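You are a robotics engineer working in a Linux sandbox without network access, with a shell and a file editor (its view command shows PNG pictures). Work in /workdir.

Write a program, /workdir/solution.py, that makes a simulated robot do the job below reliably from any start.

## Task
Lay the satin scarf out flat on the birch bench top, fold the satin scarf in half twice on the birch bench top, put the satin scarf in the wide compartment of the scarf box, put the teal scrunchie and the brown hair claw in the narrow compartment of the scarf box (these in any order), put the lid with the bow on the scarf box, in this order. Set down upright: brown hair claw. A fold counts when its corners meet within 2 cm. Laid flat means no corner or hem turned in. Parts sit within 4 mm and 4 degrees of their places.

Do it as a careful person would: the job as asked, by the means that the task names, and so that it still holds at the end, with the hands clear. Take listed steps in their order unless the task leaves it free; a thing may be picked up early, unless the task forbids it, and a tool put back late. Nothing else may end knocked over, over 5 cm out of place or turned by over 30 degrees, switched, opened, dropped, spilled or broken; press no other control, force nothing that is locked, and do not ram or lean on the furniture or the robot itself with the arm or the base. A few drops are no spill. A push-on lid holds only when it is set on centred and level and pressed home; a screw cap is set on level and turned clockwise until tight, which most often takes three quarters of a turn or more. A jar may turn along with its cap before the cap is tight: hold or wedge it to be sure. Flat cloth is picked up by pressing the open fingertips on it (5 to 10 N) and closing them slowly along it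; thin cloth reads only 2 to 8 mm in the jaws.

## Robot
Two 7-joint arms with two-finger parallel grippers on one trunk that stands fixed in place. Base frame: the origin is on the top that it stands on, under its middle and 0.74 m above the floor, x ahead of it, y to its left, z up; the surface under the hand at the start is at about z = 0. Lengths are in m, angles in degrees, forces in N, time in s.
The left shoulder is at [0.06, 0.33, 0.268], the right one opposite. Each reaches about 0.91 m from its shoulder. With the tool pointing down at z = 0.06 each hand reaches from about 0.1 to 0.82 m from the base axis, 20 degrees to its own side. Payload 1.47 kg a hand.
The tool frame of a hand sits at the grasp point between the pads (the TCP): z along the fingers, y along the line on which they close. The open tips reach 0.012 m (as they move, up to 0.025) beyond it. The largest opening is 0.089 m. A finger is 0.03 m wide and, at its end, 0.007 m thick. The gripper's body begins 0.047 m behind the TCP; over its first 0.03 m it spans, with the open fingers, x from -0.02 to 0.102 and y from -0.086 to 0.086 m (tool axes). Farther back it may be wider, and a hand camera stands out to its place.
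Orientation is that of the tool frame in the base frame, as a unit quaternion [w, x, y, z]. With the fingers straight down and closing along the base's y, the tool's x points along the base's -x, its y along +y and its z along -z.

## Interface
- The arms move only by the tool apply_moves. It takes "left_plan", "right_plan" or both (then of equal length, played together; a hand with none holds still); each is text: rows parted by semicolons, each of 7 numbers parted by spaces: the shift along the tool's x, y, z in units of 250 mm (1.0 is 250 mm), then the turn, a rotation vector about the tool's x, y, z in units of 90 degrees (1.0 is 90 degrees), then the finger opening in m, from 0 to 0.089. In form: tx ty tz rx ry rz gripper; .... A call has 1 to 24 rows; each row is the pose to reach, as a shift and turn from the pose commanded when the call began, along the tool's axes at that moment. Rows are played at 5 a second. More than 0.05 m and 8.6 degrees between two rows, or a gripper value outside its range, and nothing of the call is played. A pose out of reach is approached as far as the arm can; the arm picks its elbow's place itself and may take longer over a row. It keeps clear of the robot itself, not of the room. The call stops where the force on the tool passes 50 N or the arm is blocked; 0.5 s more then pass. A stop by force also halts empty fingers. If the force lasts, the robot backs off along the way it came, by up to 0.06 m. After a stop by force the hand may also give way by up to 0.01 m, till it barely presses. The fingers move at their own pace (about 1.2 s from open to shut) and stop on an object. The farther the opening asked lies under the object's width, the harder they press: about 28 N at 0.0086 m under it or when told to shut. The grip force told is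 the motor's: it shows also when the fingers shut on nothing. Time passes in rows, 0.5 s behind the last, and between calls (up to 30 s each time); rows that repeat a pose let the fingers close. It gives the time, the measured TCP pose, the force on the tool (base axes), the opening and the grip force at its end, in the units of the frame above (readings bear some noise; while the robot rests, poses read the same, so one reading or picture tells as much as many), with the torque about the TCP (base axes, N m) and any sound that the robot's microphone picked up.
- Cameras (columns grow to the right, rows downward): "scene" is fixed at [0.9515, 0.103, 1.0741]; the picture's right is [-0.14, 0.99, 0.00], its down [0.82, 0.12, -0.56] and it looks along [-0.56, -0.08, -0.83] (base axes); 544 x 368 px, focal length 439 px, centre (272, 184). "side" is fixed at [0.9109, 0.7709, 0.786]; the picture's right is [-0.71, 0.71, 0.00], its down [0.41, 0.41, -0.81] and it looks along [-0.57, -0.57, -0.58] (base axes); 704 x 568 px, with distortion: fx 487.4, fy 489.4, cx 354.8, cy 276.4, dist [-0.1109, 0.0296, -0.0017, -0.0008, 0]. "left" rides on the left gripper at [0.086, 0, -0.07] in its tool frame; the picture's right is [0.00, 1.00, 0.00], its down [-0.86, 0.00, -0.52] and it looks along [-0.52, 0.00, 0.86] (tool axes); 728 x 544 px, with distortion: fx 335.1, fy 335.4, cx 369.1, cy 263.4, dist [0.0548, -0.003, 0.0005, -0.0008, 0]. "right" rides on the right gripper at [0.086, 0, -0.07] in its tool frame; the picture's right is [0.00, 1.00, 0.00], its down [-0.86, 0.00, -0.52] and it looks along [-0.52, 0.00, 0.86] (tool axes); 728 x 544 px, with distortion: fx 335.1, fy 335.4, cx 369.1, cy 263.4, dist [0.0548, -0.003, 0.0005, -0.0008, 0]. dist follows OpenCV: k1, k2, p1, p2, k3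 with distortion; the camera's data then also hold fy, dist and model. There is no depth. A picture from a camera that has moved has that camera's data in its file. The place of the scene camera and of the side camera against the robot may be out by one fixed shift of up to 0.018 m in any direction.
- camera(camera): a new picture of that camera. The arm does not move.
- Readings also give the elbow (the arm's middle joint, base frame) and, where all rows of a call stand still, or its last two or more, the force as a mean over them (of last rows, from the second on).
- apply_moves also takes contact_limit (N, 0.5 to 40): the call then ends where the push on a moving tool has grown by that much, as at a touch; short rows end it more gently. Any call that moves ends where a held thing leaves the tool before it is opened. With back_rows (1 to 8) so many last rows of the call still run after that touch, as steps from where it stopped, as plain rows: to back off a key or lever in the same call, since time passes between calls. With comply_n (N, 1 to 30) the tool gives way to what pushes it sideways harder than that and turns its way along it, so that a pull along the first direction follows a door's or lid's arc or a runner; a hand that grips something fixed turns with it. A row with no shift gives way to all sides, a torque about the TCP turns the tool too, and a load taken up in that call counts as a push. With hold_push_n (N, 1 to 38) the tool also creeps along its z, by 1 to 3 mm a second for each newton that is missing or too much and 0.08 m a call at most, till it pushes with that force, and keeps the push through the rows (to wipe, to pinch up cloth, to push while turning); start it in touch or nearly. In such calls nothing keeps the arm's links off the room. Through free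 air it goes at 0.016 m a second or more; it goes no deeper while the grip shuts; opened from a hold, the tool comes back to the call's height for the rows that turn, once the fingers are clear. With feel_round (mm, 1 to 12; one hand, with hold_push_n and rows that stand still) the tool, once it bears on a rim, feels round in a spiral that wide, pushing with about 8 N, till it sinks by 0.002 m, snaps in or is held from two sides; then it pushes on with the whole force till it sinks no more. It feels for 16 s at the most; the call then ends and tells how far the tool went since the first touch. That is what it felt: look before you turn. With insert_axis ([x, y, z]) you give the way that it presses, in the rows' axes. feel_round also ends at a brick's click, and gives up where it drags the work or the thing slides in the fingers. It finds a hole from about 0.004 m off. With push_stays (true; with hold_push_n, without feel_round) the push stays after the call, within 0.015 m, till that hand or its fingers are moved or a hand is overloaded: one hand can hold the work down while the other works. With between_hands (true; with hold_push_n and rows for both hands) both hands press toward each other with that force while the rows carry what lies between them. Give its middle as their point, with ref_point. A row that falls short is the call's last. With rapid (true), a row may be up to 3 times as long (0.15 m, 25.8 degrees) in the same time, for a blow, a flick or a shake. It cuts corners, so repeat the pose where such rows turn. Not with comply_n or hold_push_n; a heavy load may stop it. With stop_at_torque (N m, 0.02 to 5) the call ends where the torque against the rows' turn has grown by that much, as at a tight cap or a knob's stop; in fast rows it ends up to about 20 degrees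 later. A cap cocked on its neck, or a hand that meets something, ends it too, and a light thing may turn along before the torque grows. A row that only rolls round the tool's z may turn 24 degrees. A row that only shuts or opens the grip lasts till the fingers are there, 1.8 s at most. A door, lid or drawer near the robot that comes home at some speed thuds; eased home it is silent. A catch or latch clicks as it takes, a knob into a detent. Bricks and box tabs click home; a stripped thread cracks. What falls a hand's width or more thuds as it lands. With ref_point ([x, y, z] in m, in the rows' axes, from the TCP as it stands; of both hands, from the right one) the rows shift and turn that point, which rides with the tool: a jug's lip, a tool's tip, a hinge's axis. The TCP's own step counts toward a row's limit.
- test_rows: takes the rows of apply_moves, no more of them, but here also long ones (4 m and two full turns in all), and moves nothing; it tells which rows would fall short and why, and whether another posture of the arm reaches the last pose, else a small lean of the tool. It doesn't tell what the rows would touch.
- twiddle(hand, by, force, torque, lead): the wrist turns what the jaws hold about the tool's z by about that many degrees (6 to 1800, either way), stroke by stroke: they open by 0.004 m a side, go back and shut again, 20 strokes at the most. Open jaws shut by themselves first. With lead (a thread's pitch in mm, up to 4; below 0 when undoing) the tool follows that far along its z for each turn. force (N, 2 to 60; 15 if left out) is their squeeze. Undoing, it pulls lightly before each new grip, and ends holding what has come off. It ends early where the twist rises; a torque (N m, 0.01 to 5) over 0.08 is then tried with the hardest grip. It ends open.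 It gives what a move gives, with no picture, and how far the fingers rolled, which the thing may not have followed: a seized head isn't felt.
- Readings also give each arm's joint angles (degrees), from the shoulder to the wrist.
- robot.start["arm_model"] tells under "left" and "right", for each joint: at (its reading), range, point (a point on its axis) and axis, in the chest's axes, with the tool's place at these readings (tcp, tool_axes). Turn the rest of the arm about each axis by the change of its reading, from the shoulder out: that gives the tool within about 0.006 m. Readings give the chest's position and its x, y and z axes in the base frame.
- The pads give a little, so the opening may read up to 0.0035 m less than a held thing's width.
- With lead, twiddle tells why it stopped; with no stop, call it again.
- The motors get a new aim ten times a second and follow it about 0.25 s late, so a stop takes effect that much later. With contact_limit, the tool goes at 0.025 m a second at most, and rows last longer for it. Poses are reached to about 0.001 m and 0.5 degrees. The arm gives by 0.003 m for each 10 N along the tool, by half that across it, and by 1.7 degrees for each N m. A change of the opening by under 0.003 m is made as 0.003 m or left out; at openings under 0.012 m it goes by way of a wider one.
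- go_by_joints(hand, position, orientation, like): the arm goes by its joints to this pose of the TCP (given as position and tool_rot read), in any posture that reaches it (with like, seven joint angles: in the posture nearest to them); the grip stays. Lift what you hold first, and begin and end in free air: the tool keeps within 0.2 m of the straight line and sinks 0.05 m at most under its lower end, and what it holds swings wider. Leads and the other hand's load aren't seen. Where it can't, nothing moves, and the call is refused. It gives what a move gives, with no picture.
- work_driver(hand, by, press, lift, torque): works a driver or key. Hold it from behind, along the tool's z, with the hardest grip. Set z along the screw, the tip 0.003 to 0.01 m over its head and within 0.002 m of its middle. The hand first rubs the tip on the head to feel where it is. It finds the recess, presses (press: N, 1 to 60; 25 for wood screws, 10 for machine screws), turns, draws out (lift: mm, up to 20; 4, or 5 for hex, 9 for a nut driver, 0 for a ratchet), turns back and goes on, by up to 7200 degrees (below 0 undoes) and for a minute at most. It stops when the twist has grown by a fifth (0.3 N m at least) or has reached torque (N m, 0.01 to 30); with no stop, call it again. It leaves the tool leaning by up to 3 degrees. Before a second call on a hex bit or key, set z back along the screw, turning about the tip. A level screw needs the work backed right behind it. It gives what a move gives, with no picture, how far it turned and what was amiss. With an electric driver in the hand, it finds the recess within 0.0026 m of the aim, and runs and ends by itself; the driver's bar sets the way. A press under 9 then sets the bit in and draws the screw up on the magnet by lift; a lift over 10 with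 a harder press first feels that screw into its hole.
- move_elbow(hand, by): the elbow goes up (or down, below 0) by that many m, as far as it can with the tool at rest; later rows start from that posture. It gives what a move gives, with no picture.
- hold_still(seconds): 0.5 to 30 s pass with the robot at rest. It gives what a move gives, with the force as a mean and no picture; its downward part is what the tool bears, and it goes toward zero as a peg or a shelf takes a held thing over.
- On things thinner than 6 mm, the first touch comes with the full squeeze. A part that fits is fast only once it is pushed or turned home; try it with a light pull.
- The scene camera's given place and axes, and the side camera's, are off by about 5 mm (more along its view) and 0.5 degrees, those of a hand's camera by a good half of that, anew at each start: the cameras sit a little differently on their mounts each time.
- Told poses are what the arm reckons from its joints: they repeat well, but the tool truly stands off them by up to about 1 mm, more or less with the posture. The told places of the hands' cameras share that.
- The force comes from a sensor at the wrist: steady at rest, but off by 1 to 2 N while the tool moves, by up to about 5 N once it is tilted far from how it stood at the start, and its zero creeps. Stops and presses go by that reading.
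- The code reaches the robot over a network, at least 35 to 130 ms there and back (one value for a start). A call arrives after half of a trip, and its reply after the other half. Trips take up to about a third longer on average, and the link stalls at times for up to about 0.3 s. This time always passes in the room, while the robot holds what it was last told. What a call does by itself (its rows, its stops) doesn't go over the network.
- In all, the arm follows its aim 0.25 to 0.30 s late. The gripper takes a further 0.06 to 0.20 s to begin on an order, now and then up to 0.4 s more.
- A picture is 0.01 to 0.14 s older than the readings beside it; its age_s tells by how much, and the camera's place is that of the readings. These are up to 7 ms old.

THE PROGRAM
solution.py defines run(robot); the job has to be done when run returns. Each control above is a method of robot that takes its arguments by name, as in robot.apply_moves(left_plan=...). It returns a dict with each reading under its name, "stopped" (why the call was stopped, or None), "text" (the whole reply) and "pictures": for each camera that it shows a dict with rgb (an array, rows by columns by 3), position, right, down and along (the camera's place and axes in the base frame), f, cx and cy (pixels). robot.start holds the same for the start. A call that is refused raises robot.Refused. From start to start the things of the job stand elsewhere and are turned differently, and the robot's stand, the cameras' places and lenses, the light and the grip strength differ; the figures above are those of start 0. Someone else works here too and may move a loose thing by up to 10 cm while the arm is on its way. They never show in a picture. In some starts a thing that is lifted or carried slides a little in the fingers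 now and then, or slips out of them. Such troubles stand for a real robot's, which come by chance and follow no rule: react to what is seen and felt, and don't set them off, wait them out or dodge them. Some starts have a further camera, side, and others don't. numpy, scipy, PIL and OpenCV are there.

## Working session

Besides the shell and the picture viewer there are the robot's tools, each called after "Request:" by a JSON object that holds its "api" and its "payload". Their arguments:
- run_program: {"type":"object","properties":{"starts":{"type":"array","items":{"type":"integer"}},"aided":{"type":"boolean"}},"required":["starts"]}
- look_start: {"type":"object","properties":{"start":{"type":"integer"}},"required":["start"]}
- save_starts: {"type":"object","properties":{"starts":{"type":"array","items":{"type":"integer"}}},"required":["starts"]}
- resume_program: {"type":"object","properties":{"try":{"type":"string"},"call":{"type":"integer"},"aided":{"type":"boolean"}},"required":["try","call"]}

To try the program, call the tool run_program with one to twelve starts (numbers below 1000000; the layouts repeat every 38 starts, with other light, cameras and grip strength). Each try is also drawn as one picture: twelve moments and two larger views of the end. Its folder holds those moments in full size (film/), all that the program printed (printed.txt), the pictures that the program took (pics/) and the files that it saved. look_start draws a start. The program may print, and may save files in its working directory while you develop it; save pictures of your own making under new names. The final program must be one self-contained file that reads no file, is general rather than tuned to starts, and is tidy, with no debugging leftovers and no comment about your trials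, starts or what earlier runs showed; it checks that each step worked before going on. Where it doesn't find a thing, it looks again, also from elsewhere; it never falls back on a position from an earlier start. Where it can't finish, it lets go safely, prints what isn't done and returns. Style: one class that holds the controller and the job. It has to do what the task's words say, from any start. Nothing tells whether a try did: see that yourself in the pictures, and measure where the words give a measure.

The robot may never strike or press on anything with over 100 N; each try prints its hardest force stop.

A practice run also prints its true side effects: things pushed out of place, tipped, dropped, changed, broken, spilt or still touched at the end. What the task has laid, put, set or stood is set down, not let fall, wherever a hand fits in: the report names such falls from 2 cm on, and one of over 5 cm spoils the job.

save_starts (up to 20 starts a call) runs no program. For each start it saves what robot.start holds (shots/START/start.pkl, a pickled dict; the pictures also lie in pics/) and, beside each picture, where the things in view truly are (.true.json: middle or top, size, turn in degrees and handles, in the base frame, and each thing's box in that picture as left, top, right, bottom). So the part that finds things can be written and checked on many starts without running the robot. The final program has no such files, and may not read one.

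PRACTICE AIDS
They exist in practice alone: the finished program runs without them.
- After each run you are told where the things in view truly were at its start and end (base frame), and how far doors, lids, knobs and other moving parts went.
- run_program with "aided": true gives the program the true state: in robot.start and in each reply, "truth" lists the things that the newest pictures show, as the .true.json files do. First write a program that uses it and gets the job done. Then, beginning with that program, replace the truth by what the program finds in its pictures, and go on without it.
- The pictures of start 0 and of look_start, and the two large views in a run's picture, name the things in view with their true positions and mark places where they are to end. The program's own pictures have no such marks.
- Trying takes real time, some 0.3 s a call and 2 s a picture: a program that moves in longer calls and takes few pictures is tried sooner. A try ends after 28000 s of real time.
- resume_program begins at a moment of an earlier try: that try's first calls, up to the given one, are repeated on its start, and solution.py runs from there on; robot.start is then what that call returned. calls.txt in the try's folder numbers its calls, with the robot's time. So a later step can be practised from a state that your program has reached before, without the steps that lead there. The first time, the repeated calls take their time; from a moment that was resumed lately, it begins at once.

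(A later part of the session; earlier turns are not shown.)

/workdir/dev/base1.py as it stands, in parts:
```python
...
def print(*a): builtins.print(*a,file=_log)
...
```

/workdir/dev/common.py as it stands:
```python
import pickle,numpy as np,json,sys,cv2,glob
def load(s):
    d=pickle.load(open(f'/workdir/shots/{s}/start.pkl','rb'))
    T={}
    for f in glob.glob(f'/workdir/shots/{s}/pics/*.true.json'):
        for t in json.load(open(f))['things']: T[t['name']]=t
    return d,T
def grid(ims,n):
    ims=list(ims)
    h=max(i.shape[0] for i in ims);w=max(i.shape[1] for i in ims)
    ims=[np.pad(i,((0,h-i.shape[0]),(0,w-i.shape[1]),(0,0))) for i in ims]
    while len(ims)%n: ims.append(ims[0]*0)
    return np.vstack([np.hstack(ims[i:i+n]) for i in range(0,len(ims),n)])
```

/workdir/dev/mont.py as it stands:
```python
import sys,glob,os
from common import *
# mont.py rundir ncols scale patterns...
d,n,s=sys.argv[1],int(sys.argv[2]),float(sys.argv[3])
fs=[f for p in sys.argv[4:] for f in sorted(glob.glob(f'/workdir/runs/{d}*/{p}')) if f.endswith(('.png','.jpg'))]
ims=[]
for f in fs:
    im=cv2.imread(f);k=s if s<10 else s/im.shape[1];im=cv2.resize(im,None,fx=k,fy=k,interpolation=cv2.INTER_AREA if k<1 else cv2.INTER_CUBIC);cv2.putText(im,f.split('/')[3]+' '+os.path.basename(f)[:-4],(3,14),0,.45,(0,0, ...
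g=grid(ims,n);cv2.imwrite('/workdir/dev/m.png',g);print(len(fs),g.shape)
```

Request:
{"api": "run_program", "payload": {"starts": [3,19], "aided": true}}

```text
start 3: the program ran to its end; ended at 198 s after 89 calls; force stops 0; side effects: none; picture: runs/006_start3/film.png
truly, at the start (base frame, m): satin scarf middle [0.363, -0.017, 0.021], its own corners [[0.391, -0.078, 0.0], [0.435, 0.042, 0.0], [0.256, 0.061, 0.001], [0.25, -0.114, 0.0]], 29% lying open; birch bench top top [0.238, -0.03, 0.0], turned 90.0 degrees; wide compartment of the scarf box top [0.46, 0.335, 0.004], turned 90.0 degrees; teal scrunchie middle [0.241, 0.27, 0.014], its own corners [[0.251, 0.296, 0.015], [0.213, 0.275, 0.013], [0.24, 0.241, 0.013], [0.269, 0.277, 0.014]], 71% lying open; narrow compartment of the scarf box top [0.603, 0.335, 0.004], turned 90.0 degrees; brown hair claw middle [0.18, 0.212, 0.019], turned -129.0 degrees; scarf box middle [0.497, 0.335, 0.021], turned 90.0 degrees; scarf box lid middle [0.477, -0.421, 0.021], turned -85.0 degrees; small dish middle [0.21, 0.241, 0.005], turned -137.0 degrees
truly, at the end (base frame, m): satin scarf middle [0.357, 0.012, 0.005], its own corners [[0.337, 0.137, 0.014], [0.27, -0.171, 0.001], [0.569, -0.038, 0.006], [0.367, 0.088, 0.0]], 62% lying open; birch bench top top [0.238, -0.03, 0.0], turned 90.0 degrees; wide compartment of the scarf box top [0.46, 0.335, 0.004], turned 90.0 degrees; teal scrunchie middle [0.241, 0.27, 0.014], its own corners [[0.251, 0.296, 0.015], [0.213, 0.275, 0.013], [0.24, 0.241, 0.013], [0.269, 0.277, 0.014]], 71% lying open; narrow compartment of the scarf box top [0.603, 0.335, 0.004], turned 90.0 degrees; brown hair claw middle [0.18, 0.212, 0.019], turned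 -129.0 degrees; scarf box middle [0.497, 0.335, 0.021], turned 90.0 degrees; scarf box lid middle [0.477, -0.421, 0.021], turned -85.0 degrees; small dish middle [0.21, 0.241, 0.005], turned -137.0 degrees; red scrunchie middle [0.24, -0.464, 0.014], its own corners [[0.263, -0.48, 0.014], [0.26, -0.444, 0.013], [0.216, -0.446, 0.013], [0.217, -0.48, 0.014]], 71% lying open; ribbon reel middle [0.15, -0.464, 0.015], turned 90.0 degrees; order tray middle [0.195, -0.505, 0.006], turned 90.0 degrees; pink hair claw middle [0.24, -0.546, 0.019], turned 90.0 degrees; hair pin tin middle [0.15, -0.546, 0.014], turned 90.0 degrees
crash

start 19: the program ran to its end; ended at 182 s after 84 calls; force stops 0; side effects: none; picture: runs/006_start19/film.png
truly, at the start (base frame, m): satin scarf middle [0.321, -0.002, 0.017], its own corners [[0.407, -0.091, 0.002], [0.422, 0.046, 0.0], [0.202, 0.047, 0.0], [0.212, -0.162, 0.0]], 44% lying open; birch bench top top [0.238, -0.03, 0.0], turned 90.0 degrees; wide compartment of the scarf box top [0.525, 0.305, 0.004], turned -178.0 degrees; teal scrunchie middle [0.203, 0.326, 0.014], its own corners [[0.184, 0.346, 0.015], [0.185, 0.302, 0.013], [0.228, 0.312, 0.013], [0.208, 0.354, 0.014]], 73% lying open; narrow compartment of the scarf box top [0.52, 0.449, 0.004], turned -178.0 degrees; brown hair claw middle [0.228, 0.245, 0.019], turned -65.0 degrees; scarf box middle [0.524, 0.342, 0.021], turned -178.0 degrees; scarf box lid middle [0.482, -0.437, 0.021], turned -169.0 degrees; small dish middle [0.215, 0.285, 0.005], turned -73.0 degrees
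truly, at the end (base frame, m): satin scarf middle [0.42, -0.058, 0.006], its own corners [[0.325, -0.093, 0.003], [0.586, 0.123, 0.014], [0.335, -0.093, 0.001], [0.383, -0.185, 0.002]], 48% lying open; birch bench top top [0.238, -0.03, 0.0], turned 90.0 degrees; wide compartment of the scarf box top [0.525, 0.305, 0.004], turned -178.0 degrees; teal scrunchie middle [0.203, 0.326, 0.014], its own corners [[0.184, 0.346, 0.015], [0.185, 0.302, 0.013], [0.228, 0.312, 0.013], [0.208, 0.354, 0.014]], 73% lying open; narrow compartment of the scarf box top [0.52, 0.449, 0.004], turned -178.0 degrees; brown hair claw middle [0.228, 0.245, 0.019], turned -65.0 degrees; scarf box middle [0.524, 0.342, 0.021], turned -178.0 degrees; scarf box lid middle [0.482, -0.437, 0.021], turned -169.0 degrees; red scrunchie middle [0.24, -0.464, 0.014], its own corners [[0.263, -0.48, 0.014], [0.26, -0.444, 0.013], [0.216, -0.446, 0.013], [0.217, -0.48, 0.014]], 71% lying open; pink hair claw middle [0.24, -0.546, 0.019], turned 90.0 degrees; order tray middle [0.195, -0.505, 0.006], turned 90.0 degrees; ribbon reel middle [0.15, -0.464, 0.015], turned 90.0 degrees; hair pin tin middle [0.15, -0.546, 0.014], turned 90.0 degrees; small dish middle [0.215, 0.285, 0.005], turned -73.0 degrees
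crash
```

```bash
cd /workdir && grep -v '^    #' runs/006_start3/log.txt | cut -c1-220 | head -80; python3 dev/mont.py 006 6 320 'p0*.png'
```

```text
> look_at_scarf #0
  pic 2 right [[0.391, -0.078, 0.0], [0.435, 0.042, 0.0], [0.256, 0.061, 0.001], [0.25, -0.114, 0.0]] 0.29 0.062
flat? 0.403 [0.228, 0.156, 0.225, 0.143] [0.259, 0.283]
TWO -1 ('left', 2.41, 3, 0.002) ('right', 1.52, 0, 0.059)
> pinch #2
< pinch ['left', 'right']
   ! 8 stopped in row 19 (right hand): the force on the tool changed by as much as was asked; the commanded pose now lies on the row's line, as far along as the tool got
TAUT 0.244
> let_go #10
> look_at_scarf #11
  pic 13 right [[0.286, -0.142, 0.005], [0.533, -0.127, 0.0], [0.496, 0.086, 0.001], [0.383, 0.077, 0.001]] 0.62 0.037
flat? 0.868 [0.289, 0.209, 0.311, 0.286] [0.396, 0.378]
TWO -1 ('left', 0.92, 2, 0.058) ('right', 3.2, 1, 0.026)
> pinch #13
< pinch ['left', 'right']
   ! 19 stopped in row 11 (left hand): the force on the tool changed by as much as was asked; the commanded pose now lies on the row's line, as far along as the tool got
TAUT 0.255
> let_go #21
> look_at_scarf #22
  pic 24 right [[0.457, -0.13, 0.002], [0.285, -0.171, 0.0], [0.336, 0.066, 0.008], [0.497, -0.022, 0.016]] 0.4 0.034
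flat? 0.546 [0.075, 0.31, 0.262, 0.287] [0.328, 0.332]
> pinch #24
< pinch ['right']
> lay_by_one #28
> let_go #31
> look_at_scarf #32
  pic 34 left [[0.41, 0.174, 0.004], [0.48, -0.113, 0.002], [0.58, -0.068, 0.015], [0.313, 0.015, 0.0]] 0.48 0.033
flat? 0.664 [0.303, 0.203, 0.304, 0.191] [0.348, 0.375]
TWO -1 ('left', 1.48, 0, 0.003) ('right', 2.16, 2, 0.006)
> pinch #34
< pinch ['right']
> lay_by_one #38
> let_go #43
> look_at_scarf #44
  pic 46 left [[0.394, -0.041, 0.002], [0.495, -0.039, 0.013], [0.55, -0.225, 0.009], [0.318, 0.017, 0.02]] 0.34 0.047
flat? 0.476 [0.375, 0.198, 0.342, 0.034] [0.385, 0.351]
TWO -1 ('left', 1.37, 3, 0.138) ('right', 1.8, 3, 0.064)
> pinch #46
   ! 50 stopped in row 2 (right hand): the held thing left the tool; the commanded pose is now the measured one
< pinch ['left']
> lay_by_one #50
> let_go #55
> look_at_scarf #56
  pic 58 right [[0.515, -0.019, 0.0], [0.371, -0.163, 0.0], [0.473, -0.164, 0.017], [0.455, 0.058, 0.021]] 0.42 0.035
  pic 60 left [[0.515, -0.019, 0.0], [0.371, -0.163, 0.0], [0.473, -0.164, 0.017], [0.455, 0.058, 0.021]] 0.42 0.035
flat? 0.594 [0.201, 0.215, 0.189, 0.283] [0.252, 0.367]
> pinch #60
< pinch ['left']
> lay_by_one #64
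> let_go #67
> look_at_scarf #68
  pic 70 right [[0.453, 0.024, 0.001], [0.262, -0.191, 0.0], [0.38, -0.118, 0.004], [0.489, 0.009, 0.0]] 0.52 0.033
flat? 0.712 [0.143, 0.352, 0.135, 0.316] [0.344, 0.378]
> pinch #70
< pinch ['left']
> lay_by_one #74
> let_go #77
> look_at_scarf #78
  pic 80 right [[0.412, 0.103, 0.01], [0.261, -0.192, 0.0], [0.401, -0.128, 0.0], [0.457, -0.021, 0.0]] 0.42 0.05
flat? 0.575 [0.188, 0.266, 0.139, 0.253] [0.271, 0.337]
TWO -1 ('left', 1.32, 0, 0.102) ('right', 2.49, 1, 0.003)
> pinch #80
< pinch ['left', 'right']
   ! 86 stopped in row 10 (right hand): the force on the tool changed by as much as was asked; the commanded pose now lies on the row's line, as far along as the tool got
TAUT 0.235
> let_go #88
CRASH Traceback (most recent call last):
  File "solution.py", line 635, in run
    try: main(spy,start)
         ~~~~^^^^^^^^^^^
  File "solution.py", line 695, in main
    o=j.lay_flat();log('FLAT t=',robot.t)
  File "solution.py", line 592, in lay_flat
    raise Unfinished("the scarf does not lie flat")
<run_path>.Unfinished: the scarf does not lie flat

END t=198 wall=1184
17 (717, 1920, 3)
```

View /workdir/dev/m.png

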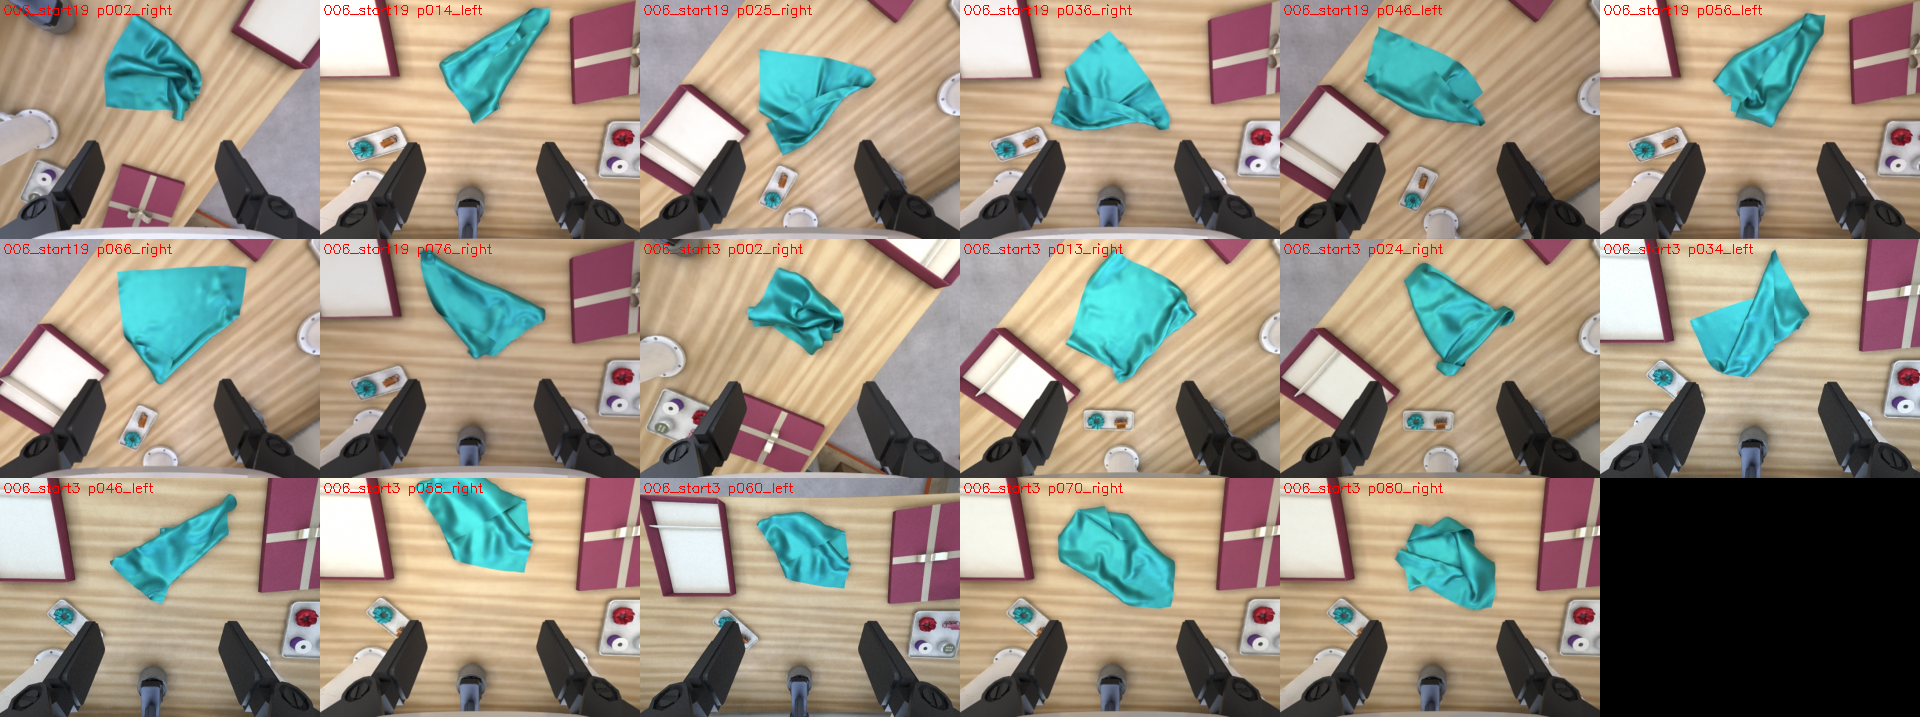

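```bash
cd /workdir; cat runs/006_start19/log.txt | cut -c1-250 | sed -n '1,30p'; echo ...; grep -n -A22 'pic 66' runs/006_start19/log.txt | cut -c1-250; grep TWO runs/006_start19/log.txt
```

```text
> look_at_scarf #0
    #1 apply rows 9 {'rapid': True} t=2 dt=2.4 w=4 |l [0.404, 0.491, 0.196] F[-0.2, 0.3, 0.0] gap 0.0888/0.1 J[-18, -15, -6, 138, -1, 57, -24] |r [0.352, -0.056, 0.358] F[0.2, 0.0, -0.1] gap 0.0888/0.0 J[25, -17, 6, 114, 19, 82, -90]
  pic 2 right [[0.407, -0.091, 0.002], [0.422, 0.046, 0.0], [0.202, 0.047, 0.0], [0.212, -0.162, 0.0]] 0.44 0.064
flat? 0.597 [0.147, 0.241, 0.264, 0.239] [0.302, 0.319]
TWO -1 ('left', 2.56, 2, 0.062) ('right', 0.72, 3, 0.002)
> pinch #2
    #3 apply rows 8 {'rapid': True} t=5 dt=2.5 w=4 |l [0.196, 0.081, 0.11] F[-0.3, 0.4, -0.1] gap 0.0355/0.1 J[17, -36, 47, 161, 35, 50, 75] |r [0.222, -0.132, 0.111] F[0.2, 0.5, 0.0] gap 0.0359/0.1 J[9, -45, 46, 165, 38, 55, 40]
    #4 apply rows 3  t=6 dt=1.5 w=5 |l [0.196, 0.08, 0.028] F[-0.1, 0.3, -0.1] gap 0.0355/0.0 J[5, -14, 63, 164, 31, 25, 80] |r [0.222, -0.131, 0.028] F[-0.1, 0.0, 0.1] gap 0.0359/0.0 J[7, -19, 53, 170, 36, 26, 44]
    #5 apply rows 7 {'hold_push_n': 7} t=8 dt=2.0 w=17 |l [0.209, 0.067, 0.026] F[-1.3, 1.4, 6.7] gap 0.0/4.6 J[-2, -9, 68, 162, 23, 22, 85] |r [0.228, -0.113, 0.026] F[0.0, -0.5, 4.1] gap 0.0022/1.6 J[2, -14, 58, 167, 31, 24, 49]
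    #6 apply rows 2  t=10 dt=1.1 w=9 |l [0.209, 0.068, 0.037] F[-0.3, 0.4, 0.3] gap 0.0/17.2 J[2, -13, 64, 162, 28, 26, 81] |r [0.227, -0.114, 0.036] F[0.0, 0.0, -0.1] gap 0.0019/21.3 J[5, -18, 55, 167, 33, 27, 47]
< pinch ['right']
> lay_by_one #6
    #7 apply rows 1  t=12 dt=2.0 w=13 |l [0.209, 0.068, 0.036] F[-0.1, 0.3, 0.3] gap 0.0877/0.0 J[2, -13, 64, 162, 28, 26, 81]
    #8 apply rows 3  t=13 dt=1.2 w=10 |l [0.203, 0.127, 0.107] F[0.6, 0.6, 0.0] gap 0.0877/0.1 J[19, -44, 41, 168, 35, 53, 69]
    #9 apply rows 6 {'rapid': True} t=14 dt=1.8 w=13 |l [0.402, 0.493, 0.194] F[-0.1, 0.4, 0.0] gap 0.0877/0.0 J[-16, -14, -8, 138, -2, 57, -23]
    #10 apply rows 13  t=18 dt=3.4 w=31 |r [0.298, 0.082, 0.383] F[-0.1, 0.1, -0.2] gap 0.0019/20.4 J[10, 0, 49, 90, 0, 88, 39]
    #11 apply rows 13  t=21 dt=3.3 w=42 |r [0.554, -0.172, 0.03] F[0.0, -0.1, 0.2] gap 0.0019/20.7 J[-7, 29, 26, 116, -19, 38, 11]
> let_go #11
    #12 apply rows 9  t=24 dt=2.4 w=20 |r [0.568, -0.187, 0.116] F[-0.1, 0.0, -0.1] gap 0.0359/0.0 J[-11, 21, 29, 112, -13, 49, 4]
> look_at_scarf #12
    #13 apply rows 8 {'rapid': True} t=26 dt=2.3 w=5 |l [0.358, -0.04, 0.355] F[0.5, -0.1, 0.1] gap 0.0877/0.0 J[6, -12, 46, 108, -4, 70, 53] |r [0.406, -0.491, 0.196] F[-0.2, 0.1, 0.1] gap 0.0359/0.0 J[-35, -15, 10, 137, 3, 57, -27]
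  pic 14 left [[0.351, 0.013, 0.003], [0.333, 0.013, 0.0], [0.384, 0.053, 0.0], [0.584, -0.213, 0.01]] 0.34 0.044
flat? 0.475 [0.325, 0.202, 0.347, 0.031] [0.318, 0.37]
TWO -1 ('left', 3.28, 1, 0.104) ('right', 0.68, 3, 0.006)
> pinch #14
    #15 apply rows 5 {'rapid': True} t=28 dt=2.6 w=4 |l [0.344, -0.065, 0.11] F[0.0, 0.3, 0.0] gap 0.0359/0.1 J[11, 16, 45, 122, -16, 46, 37] |r [0.569, -0.193, 0.111] F[0.0, 0.0, -0.1] gap 0.0359/0.1 J[-13, 21, 30, 112, -14, 49, -18]
    #16 apply rows 3  t=30 dt=1.2 w=9 |l [0.344, -0.065, 0.028] F[0.2, 0.5, 0.9] gap 0.0359/0.4 J[17, 27, 36, 123, -27, 36, 45] |r [0.57, -0.193, 0.028] F[0.0, 0.1, 0.2] gap 0.0359/0.1 J[-9, 31, 25, 114, -21, 39, -14]
    #17 apply rows 7 {'hold_push_n': 7} t=32 dt=2.1 w=26 |l [0.353, -0.052, 0.027] F[-0.5, -0.5, 7.0] gap 0.0022/4.3 J[15, 26, 36, 125, -27, 35, 42] |r [0.559, -0.18, 0.026] F[0.3, -0.6, 6.1] gap 0.0019/17.2 J[-8, 30, 26, 116, -21, 37, -12]
    #18 apply rows 2  t=34 dt=1.7 w=20 |l [0.353, -0.049, 0.035] F[-0.3, 0.3, 0.0] gap 0.0019/4.3 J[14, 25, 37, 125, -26, 36, 41] |r [0.557, -0.179, 0.033] F[0.1, 0.0, -0.1] gap 0.0019/17.1 J[-8, 29, 26, 116, -20, 38, -12]
< pinch ['left', 'right']
...
108:  pic 66 right [[0.348, -0.29, 0.0], [0.589, -0.037, 0.002], [0.307, 0.021, 0.002], [0.414, -0.051, 0.0]] 0.66 0.03
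109-flat? 0.904 [0.343, 0.319, 0.125, 0.347] [0.413, 0.364]
110-> pinch #66
111-    #67 apply rows 8 {'rapid': True} t=144 dt=2.6 w=5 |l [0.559, -0.041, 0.11] F[-1.4, 0.2, -0.1] gap 0.0359/0.2 J[0, 48, 51, 84, -39, 66, -28] |r [0.406, -0.491, 0.195] F[0.0, 0.0, 0.0] gap 0.0877/0.1 J[-50, -16, 24, 137, 7, 57, -31]
112-    #68 apply rows 3  t=146 dt=2.0 w=6 |l [0.562, -0.034, 0.029] F[-0.5, 0.4, -0.1] gap 0.0359/0.0 J[2, 54, 45, 86, -43, 57, -26]
113-    #69 apply rows 7 {'hold_push_n': 7} t=148 dt=2.1 w=12 |l [0.546, -0.036, 0.026] F[0.4, -0.1, 6.5] gap 0.0019/5.3 J[2, 52, 45, 90, -43, 55, -24]
114-    #70 apply rows 2  t=149 dt=1.0 w=7 |l [0.544, -0.035, 0.034] F[-0.5, 0.4, -0.1] gap 0.0019/5.3 J[1, 51, 46, 90, -42, 56, -24]
115-< pinch ['left']
116-> lay_by_one #70
117-    #71 apply rows 1  t=151 dt=1.6 w=9 |r [0.407, -0.49, 0.195] F[0.0, -0.1, 0.0] gap 0.0877/0.0 J[-50, -16, 24, 137, 7, 57, -31]
118-    #72 apply rows 14  t=154 dt=3.5 w=24 |l [0.295, -0.159, 0.385] F[-1.1, 0.7, 0.5] gap 0.0019/5.8 J[22, 22, 57, 71, -19, 94, 31]
119-    #73 apply rows 13  t=158 dt=3.2 w=25 |l [0.555, 0.1, 0.032] F[-0.5, 0.6, 0.0] gap 0.0019/5.1 J[-8, 37, 36, 108, -30, 45, 0]
120-> let_go #73
121-    #74 apply rows 9  t=160 dt=2.4 w=9 |l [0.569, 0.115, 0.118] F[-0.9, 1.0, 0.0] gap 0.0355/0.1 J[-14, 29, 42, 104, -24, 55, -5]
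122-> look_at_scarf #74
123-    #75 apply rows 7 {'rapid': True} t=163 dt=2.8 w=4 |l [0.405, 0.49, 0.196] F[-0.5, 0.6, 0.0] gap 0.0355/0.0 J[-52, -16, 26, 138, 9, 57, -32] |r [0.36, -0.037, 0.357] F[-0.4, -0.1, 0.1] gap 0.0877/0.1 J[-26, -45, 52, 118, 29, 76, 18]
124-  pic 76 right [[0.316, -0.065, 0.007], [0.582, 0.121, 0.007], [0.347, -0.081, 0.008], [0.441, -0.081, 0.001]] 0.41 0.035
125-flat? 0.569 [0.124, 0.245, 0.195, 0.371] [0.328, 0.346]
126-> pinch #76
127-    #77 apply rows 7 {'rapid': True} t=166 dt=3.1 w=4 |l [0.562, 0.105, 0.111] F[-0.3, 0.4, -0.2] gap 0.0355/0.0 J[-14, 30, 44, 106, -25, 53, -3] |r [0.406, -0.489, 0.196] F[-0.4, 0.4, -0.7] gap 0.0877/0.0 J[-50, -16, 24, 137, 7, 57, -31]
128-    #78 apply rows 3  t=168 dt=2.0 w=6 |l [0.562, 0.103, 0.028] F[-0.7, 0.6, -0.1] gap 0.0355/0.1 J[-9, 38, 37, 107, -32, 44, 0]
129-    #79 apply rows 7 {'hold_push_n': 7} t=170 dt=2.2 w=11 |l [0.551, 0.089, 0.026] F[-0.6, 1.3, 7.1] gap 0.0019/16.6 J[-8, 37, 37, 109, -33, 43, 2]
130-    #80 apply rows 2  t=171 dt=1.1 w=6 |l [0.55, 0.091, 0.034] F[-0.7, 0.6, 0.2] gap 0.0019/21.0 J[-8, 36, 38, 109, -32, 44, 2]
TWO -1 ('left', 2.56, 2, 0.062) ('right', 0.72, 3, 0.002)
TWO -1 ('left', 3.28, 1, 0.104) ('right', 0.68, 3, 0.006)
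TWO -1 ('left', 3.85, 2, 0.03) ('right', 0.0, 0, 0.003)
TWO -1 ('left', 1.19, 3, 0.103) ('right', 2.1, 0, 0.111)
```

View /workdir/runs/006_start19/film.png

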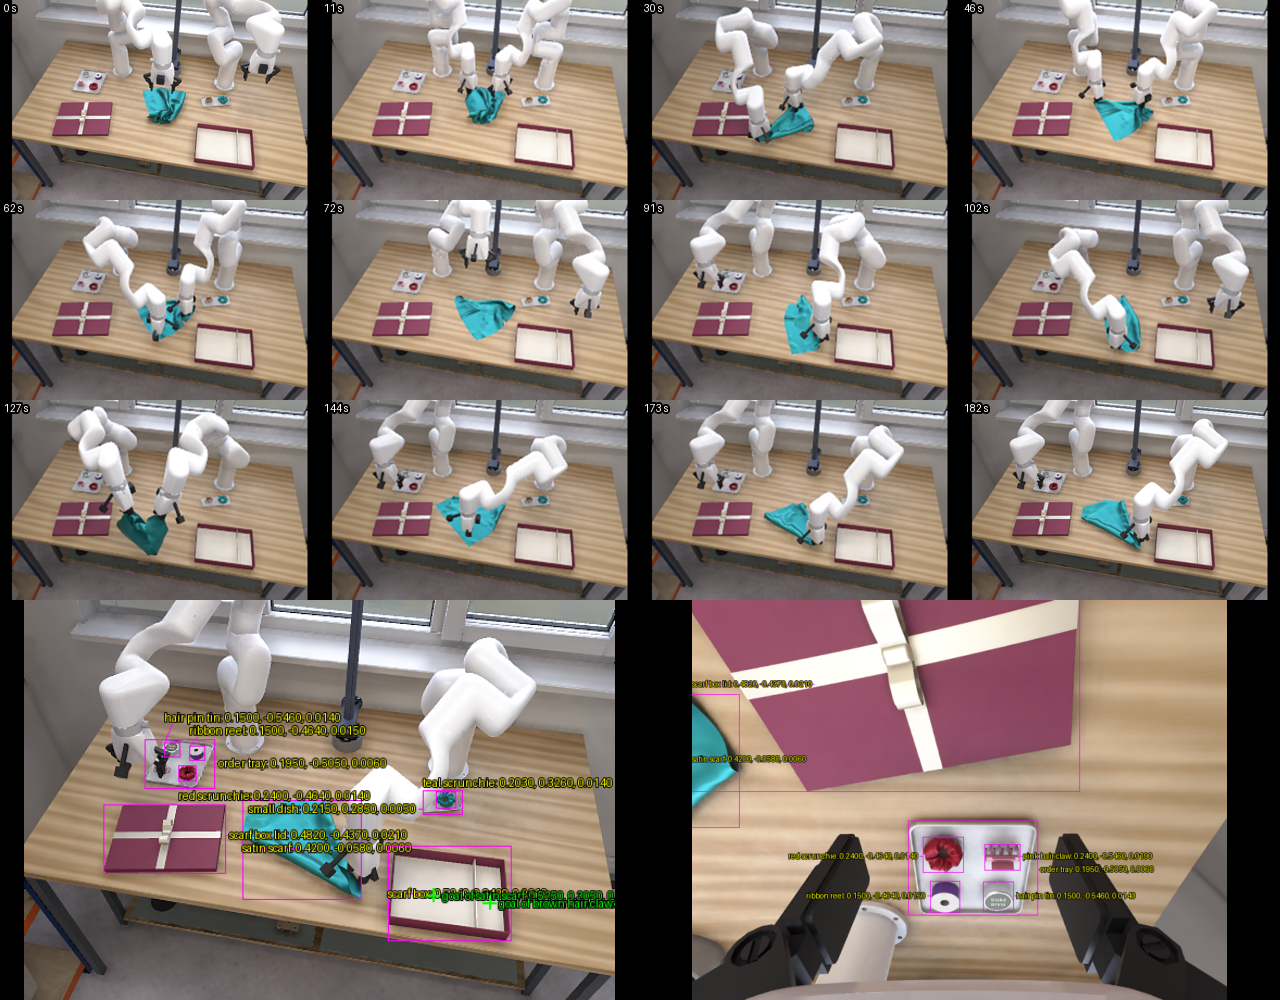

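```bash
cd /workdir/dev && python3 -c "
from common import *
for s in (0,3,12,19): print(load(s)[1]['satin scarf'])
"; cat room.py; grep -h -E 'pic|flat\?' ../runs/006*/log.txt | awk '/pic/{o=$(NF-1)} /flat/{printf "%.3f ", sqrt($2*0.09/o)}'; cd ..; python3 dev/mont.py 006 2 1 'p066*.png' 'p025*.png' 'p013*.png' 'p034*.png'
```

```text
{'name': 'satin scarf', 'centre': [0.338, -0.008, 0.018], 'corners': [[0.215, -0.097, 0.0], [0.433, -0.081, 0.026], [0.427, 0.051, 0.0], [0.265, 0.127, 0.003]], 'top_z': 0.056, 'own_corners': [[0.383, -0.082, 0.0], [0.427, 0.051, 0.0], [0.265, 0.127, 0.003], [0.215, -0.097, 0.0]], 'lies_open': 0.3}
{'name': 'satin scarf', 'centre': [0.363, -0.017, 0.021], 'corners': [[0.247, 0.061, 0.014], [0.25, -0.114, 0.0], [0.443, -0.097, 0.02], [0.452, 0.038, 0.059]], 'top_z': 0.062, 'own_corners': [[0.391, -0.078, 0.0], [0.435, 0.042, 0.0], [0.256, 0.061, 0.001], [0.25, -0.114, 0.0]], 'lies_open': 0.29}
{'name': 'satin scarf', 'centre': [0.449, 0.099, 0.022], 'corners': [[0.39, 0.204, 0.012], [0.274, 0.141, 0.0], [0.467, -0.005, 0.012], [0.548, 0.089, 0.026]], 'top_z': 0.074, 'own_corners': [[0.434, 0.038, 0.0], [0.546, 0.081, 0.0], [0.511, 0.182, 0.0], [0.274, 0.141, 0.0]], 'lies_open': 0.26, 'box': [37, 75, 205, 305]}
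{'name': 'satin scarf', 'centre': [0.321, -0.002, 0.017], 'corners': [[0.185, 0.102, 0.014], [0.212, -0.162, 0.0], [0.429, -0.073, 0.052], [0.387, 0.076, 0.025]], 'top_z': 0.064, 'own_corners': [[0.407, -0.091, 0.002], [0.422, 0.046, 0.0], [0.202, 0.047, 0.0], [0.212, -0.162, 0.0]], 'lies_open': 0.44, 'box': [-29, -33, 64, 218]}
from common import *
def rect(t):
    c=np.array(t.get('centre',t.get('top')))[:2];a=np.radians(t['yaw']);R=np.array([[np.cos(a),-np.sin(a)],[np.sin(a),np.cos(a)]])
    return c+(np.array([[1,1],[1,-1],[-1,-1],[-1,1]])*np.array(t['size'][:2])/2)@R.T
K=200
def px(p): p=np.atleast_2d(p); return np.int32(np.round(np.c_[150-p[:,1]*K,180-p[:,0]*K]))
ims=[]
for s in range(38):
    d,T=load(s)
    free=np.zeros((220,300),np.uint8)
    b=T.get('birch bench top') or ({'top': [0.238, -0.03, 0.0], 'size': [1.59, 0.835], 'yaw': 90.0} if s==4 else {'top': [0.288, 0.164, 0.0], 'size': [1.59, 0.835], 'yaw': 45.0})
    cv2.fillPoly(free,[px(rect(b))],1)
    for n in('scarf box','scarf box lid','small dish'):
        if n in T: cv2.fillPoly(free,[px(rect(T[n]))],0)
    for p,r in (([.06,.33],.13),([.06,-.33],.13),([0,0],.08)): cv2.circle(free,tuple(px(p)[0].tolist()),int(r*K),0,-1)
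    D=(cv2.distanceTransform(free,cv2.DIST_L2,5)-cv2.distanceTransform(1-free,cv2.DIST_L2,5))/K
    yy,xx=np.mgrid[:220,:300];X=(180-yy)/K;Y=(150-xx)/K
    ok=(X>.15)&(np.hypot(X-.06,Y-.33)<.66)&(np.hypot(X-.06,Y+.33)<.66)
    best=(-9,)
    for a in range(-45,45,5):
        k=np.zeros((91,91),np.uint8);cv2.fillPoly(k,[px(rect({'centre':[0,0],'size':[.3,.3],'yaw':a}))-[150-45,180-45]],1)
        e=np.where(ok,cv2.erode(D,k),-9);i=np.unravel_index(e.argmax(),e.shape)
        if e[i]>best[0]:best=(e[i],X[i],Y[i],a)
    P=rect({'centre':best[1:3],'size':[.3,.3],'yaw':best[3]})
    print(s,np.round(best,3),'min r',np.hypot(P[:,0]-.06,abs(P[:,1])-.33).min().round(2))
    im=np.dstack([free*90]*3);cv2.polylines(im,[px(P)],True,(255,255,0),1);cv2.putText(im,'%d %.3f'%(s,best[0]),(5,20),0,.6,(0,255,0),2);ims.append(im)
cv2.imwrite('m.png',grid(ims,6))
0.349 0.355 0.354 0.353 0.353 0.350 0.351 0.353 0.354 0.355 0.350 0.353 0.355 0.357 0.351 0.351 4 (1088, 1456, 3)
```

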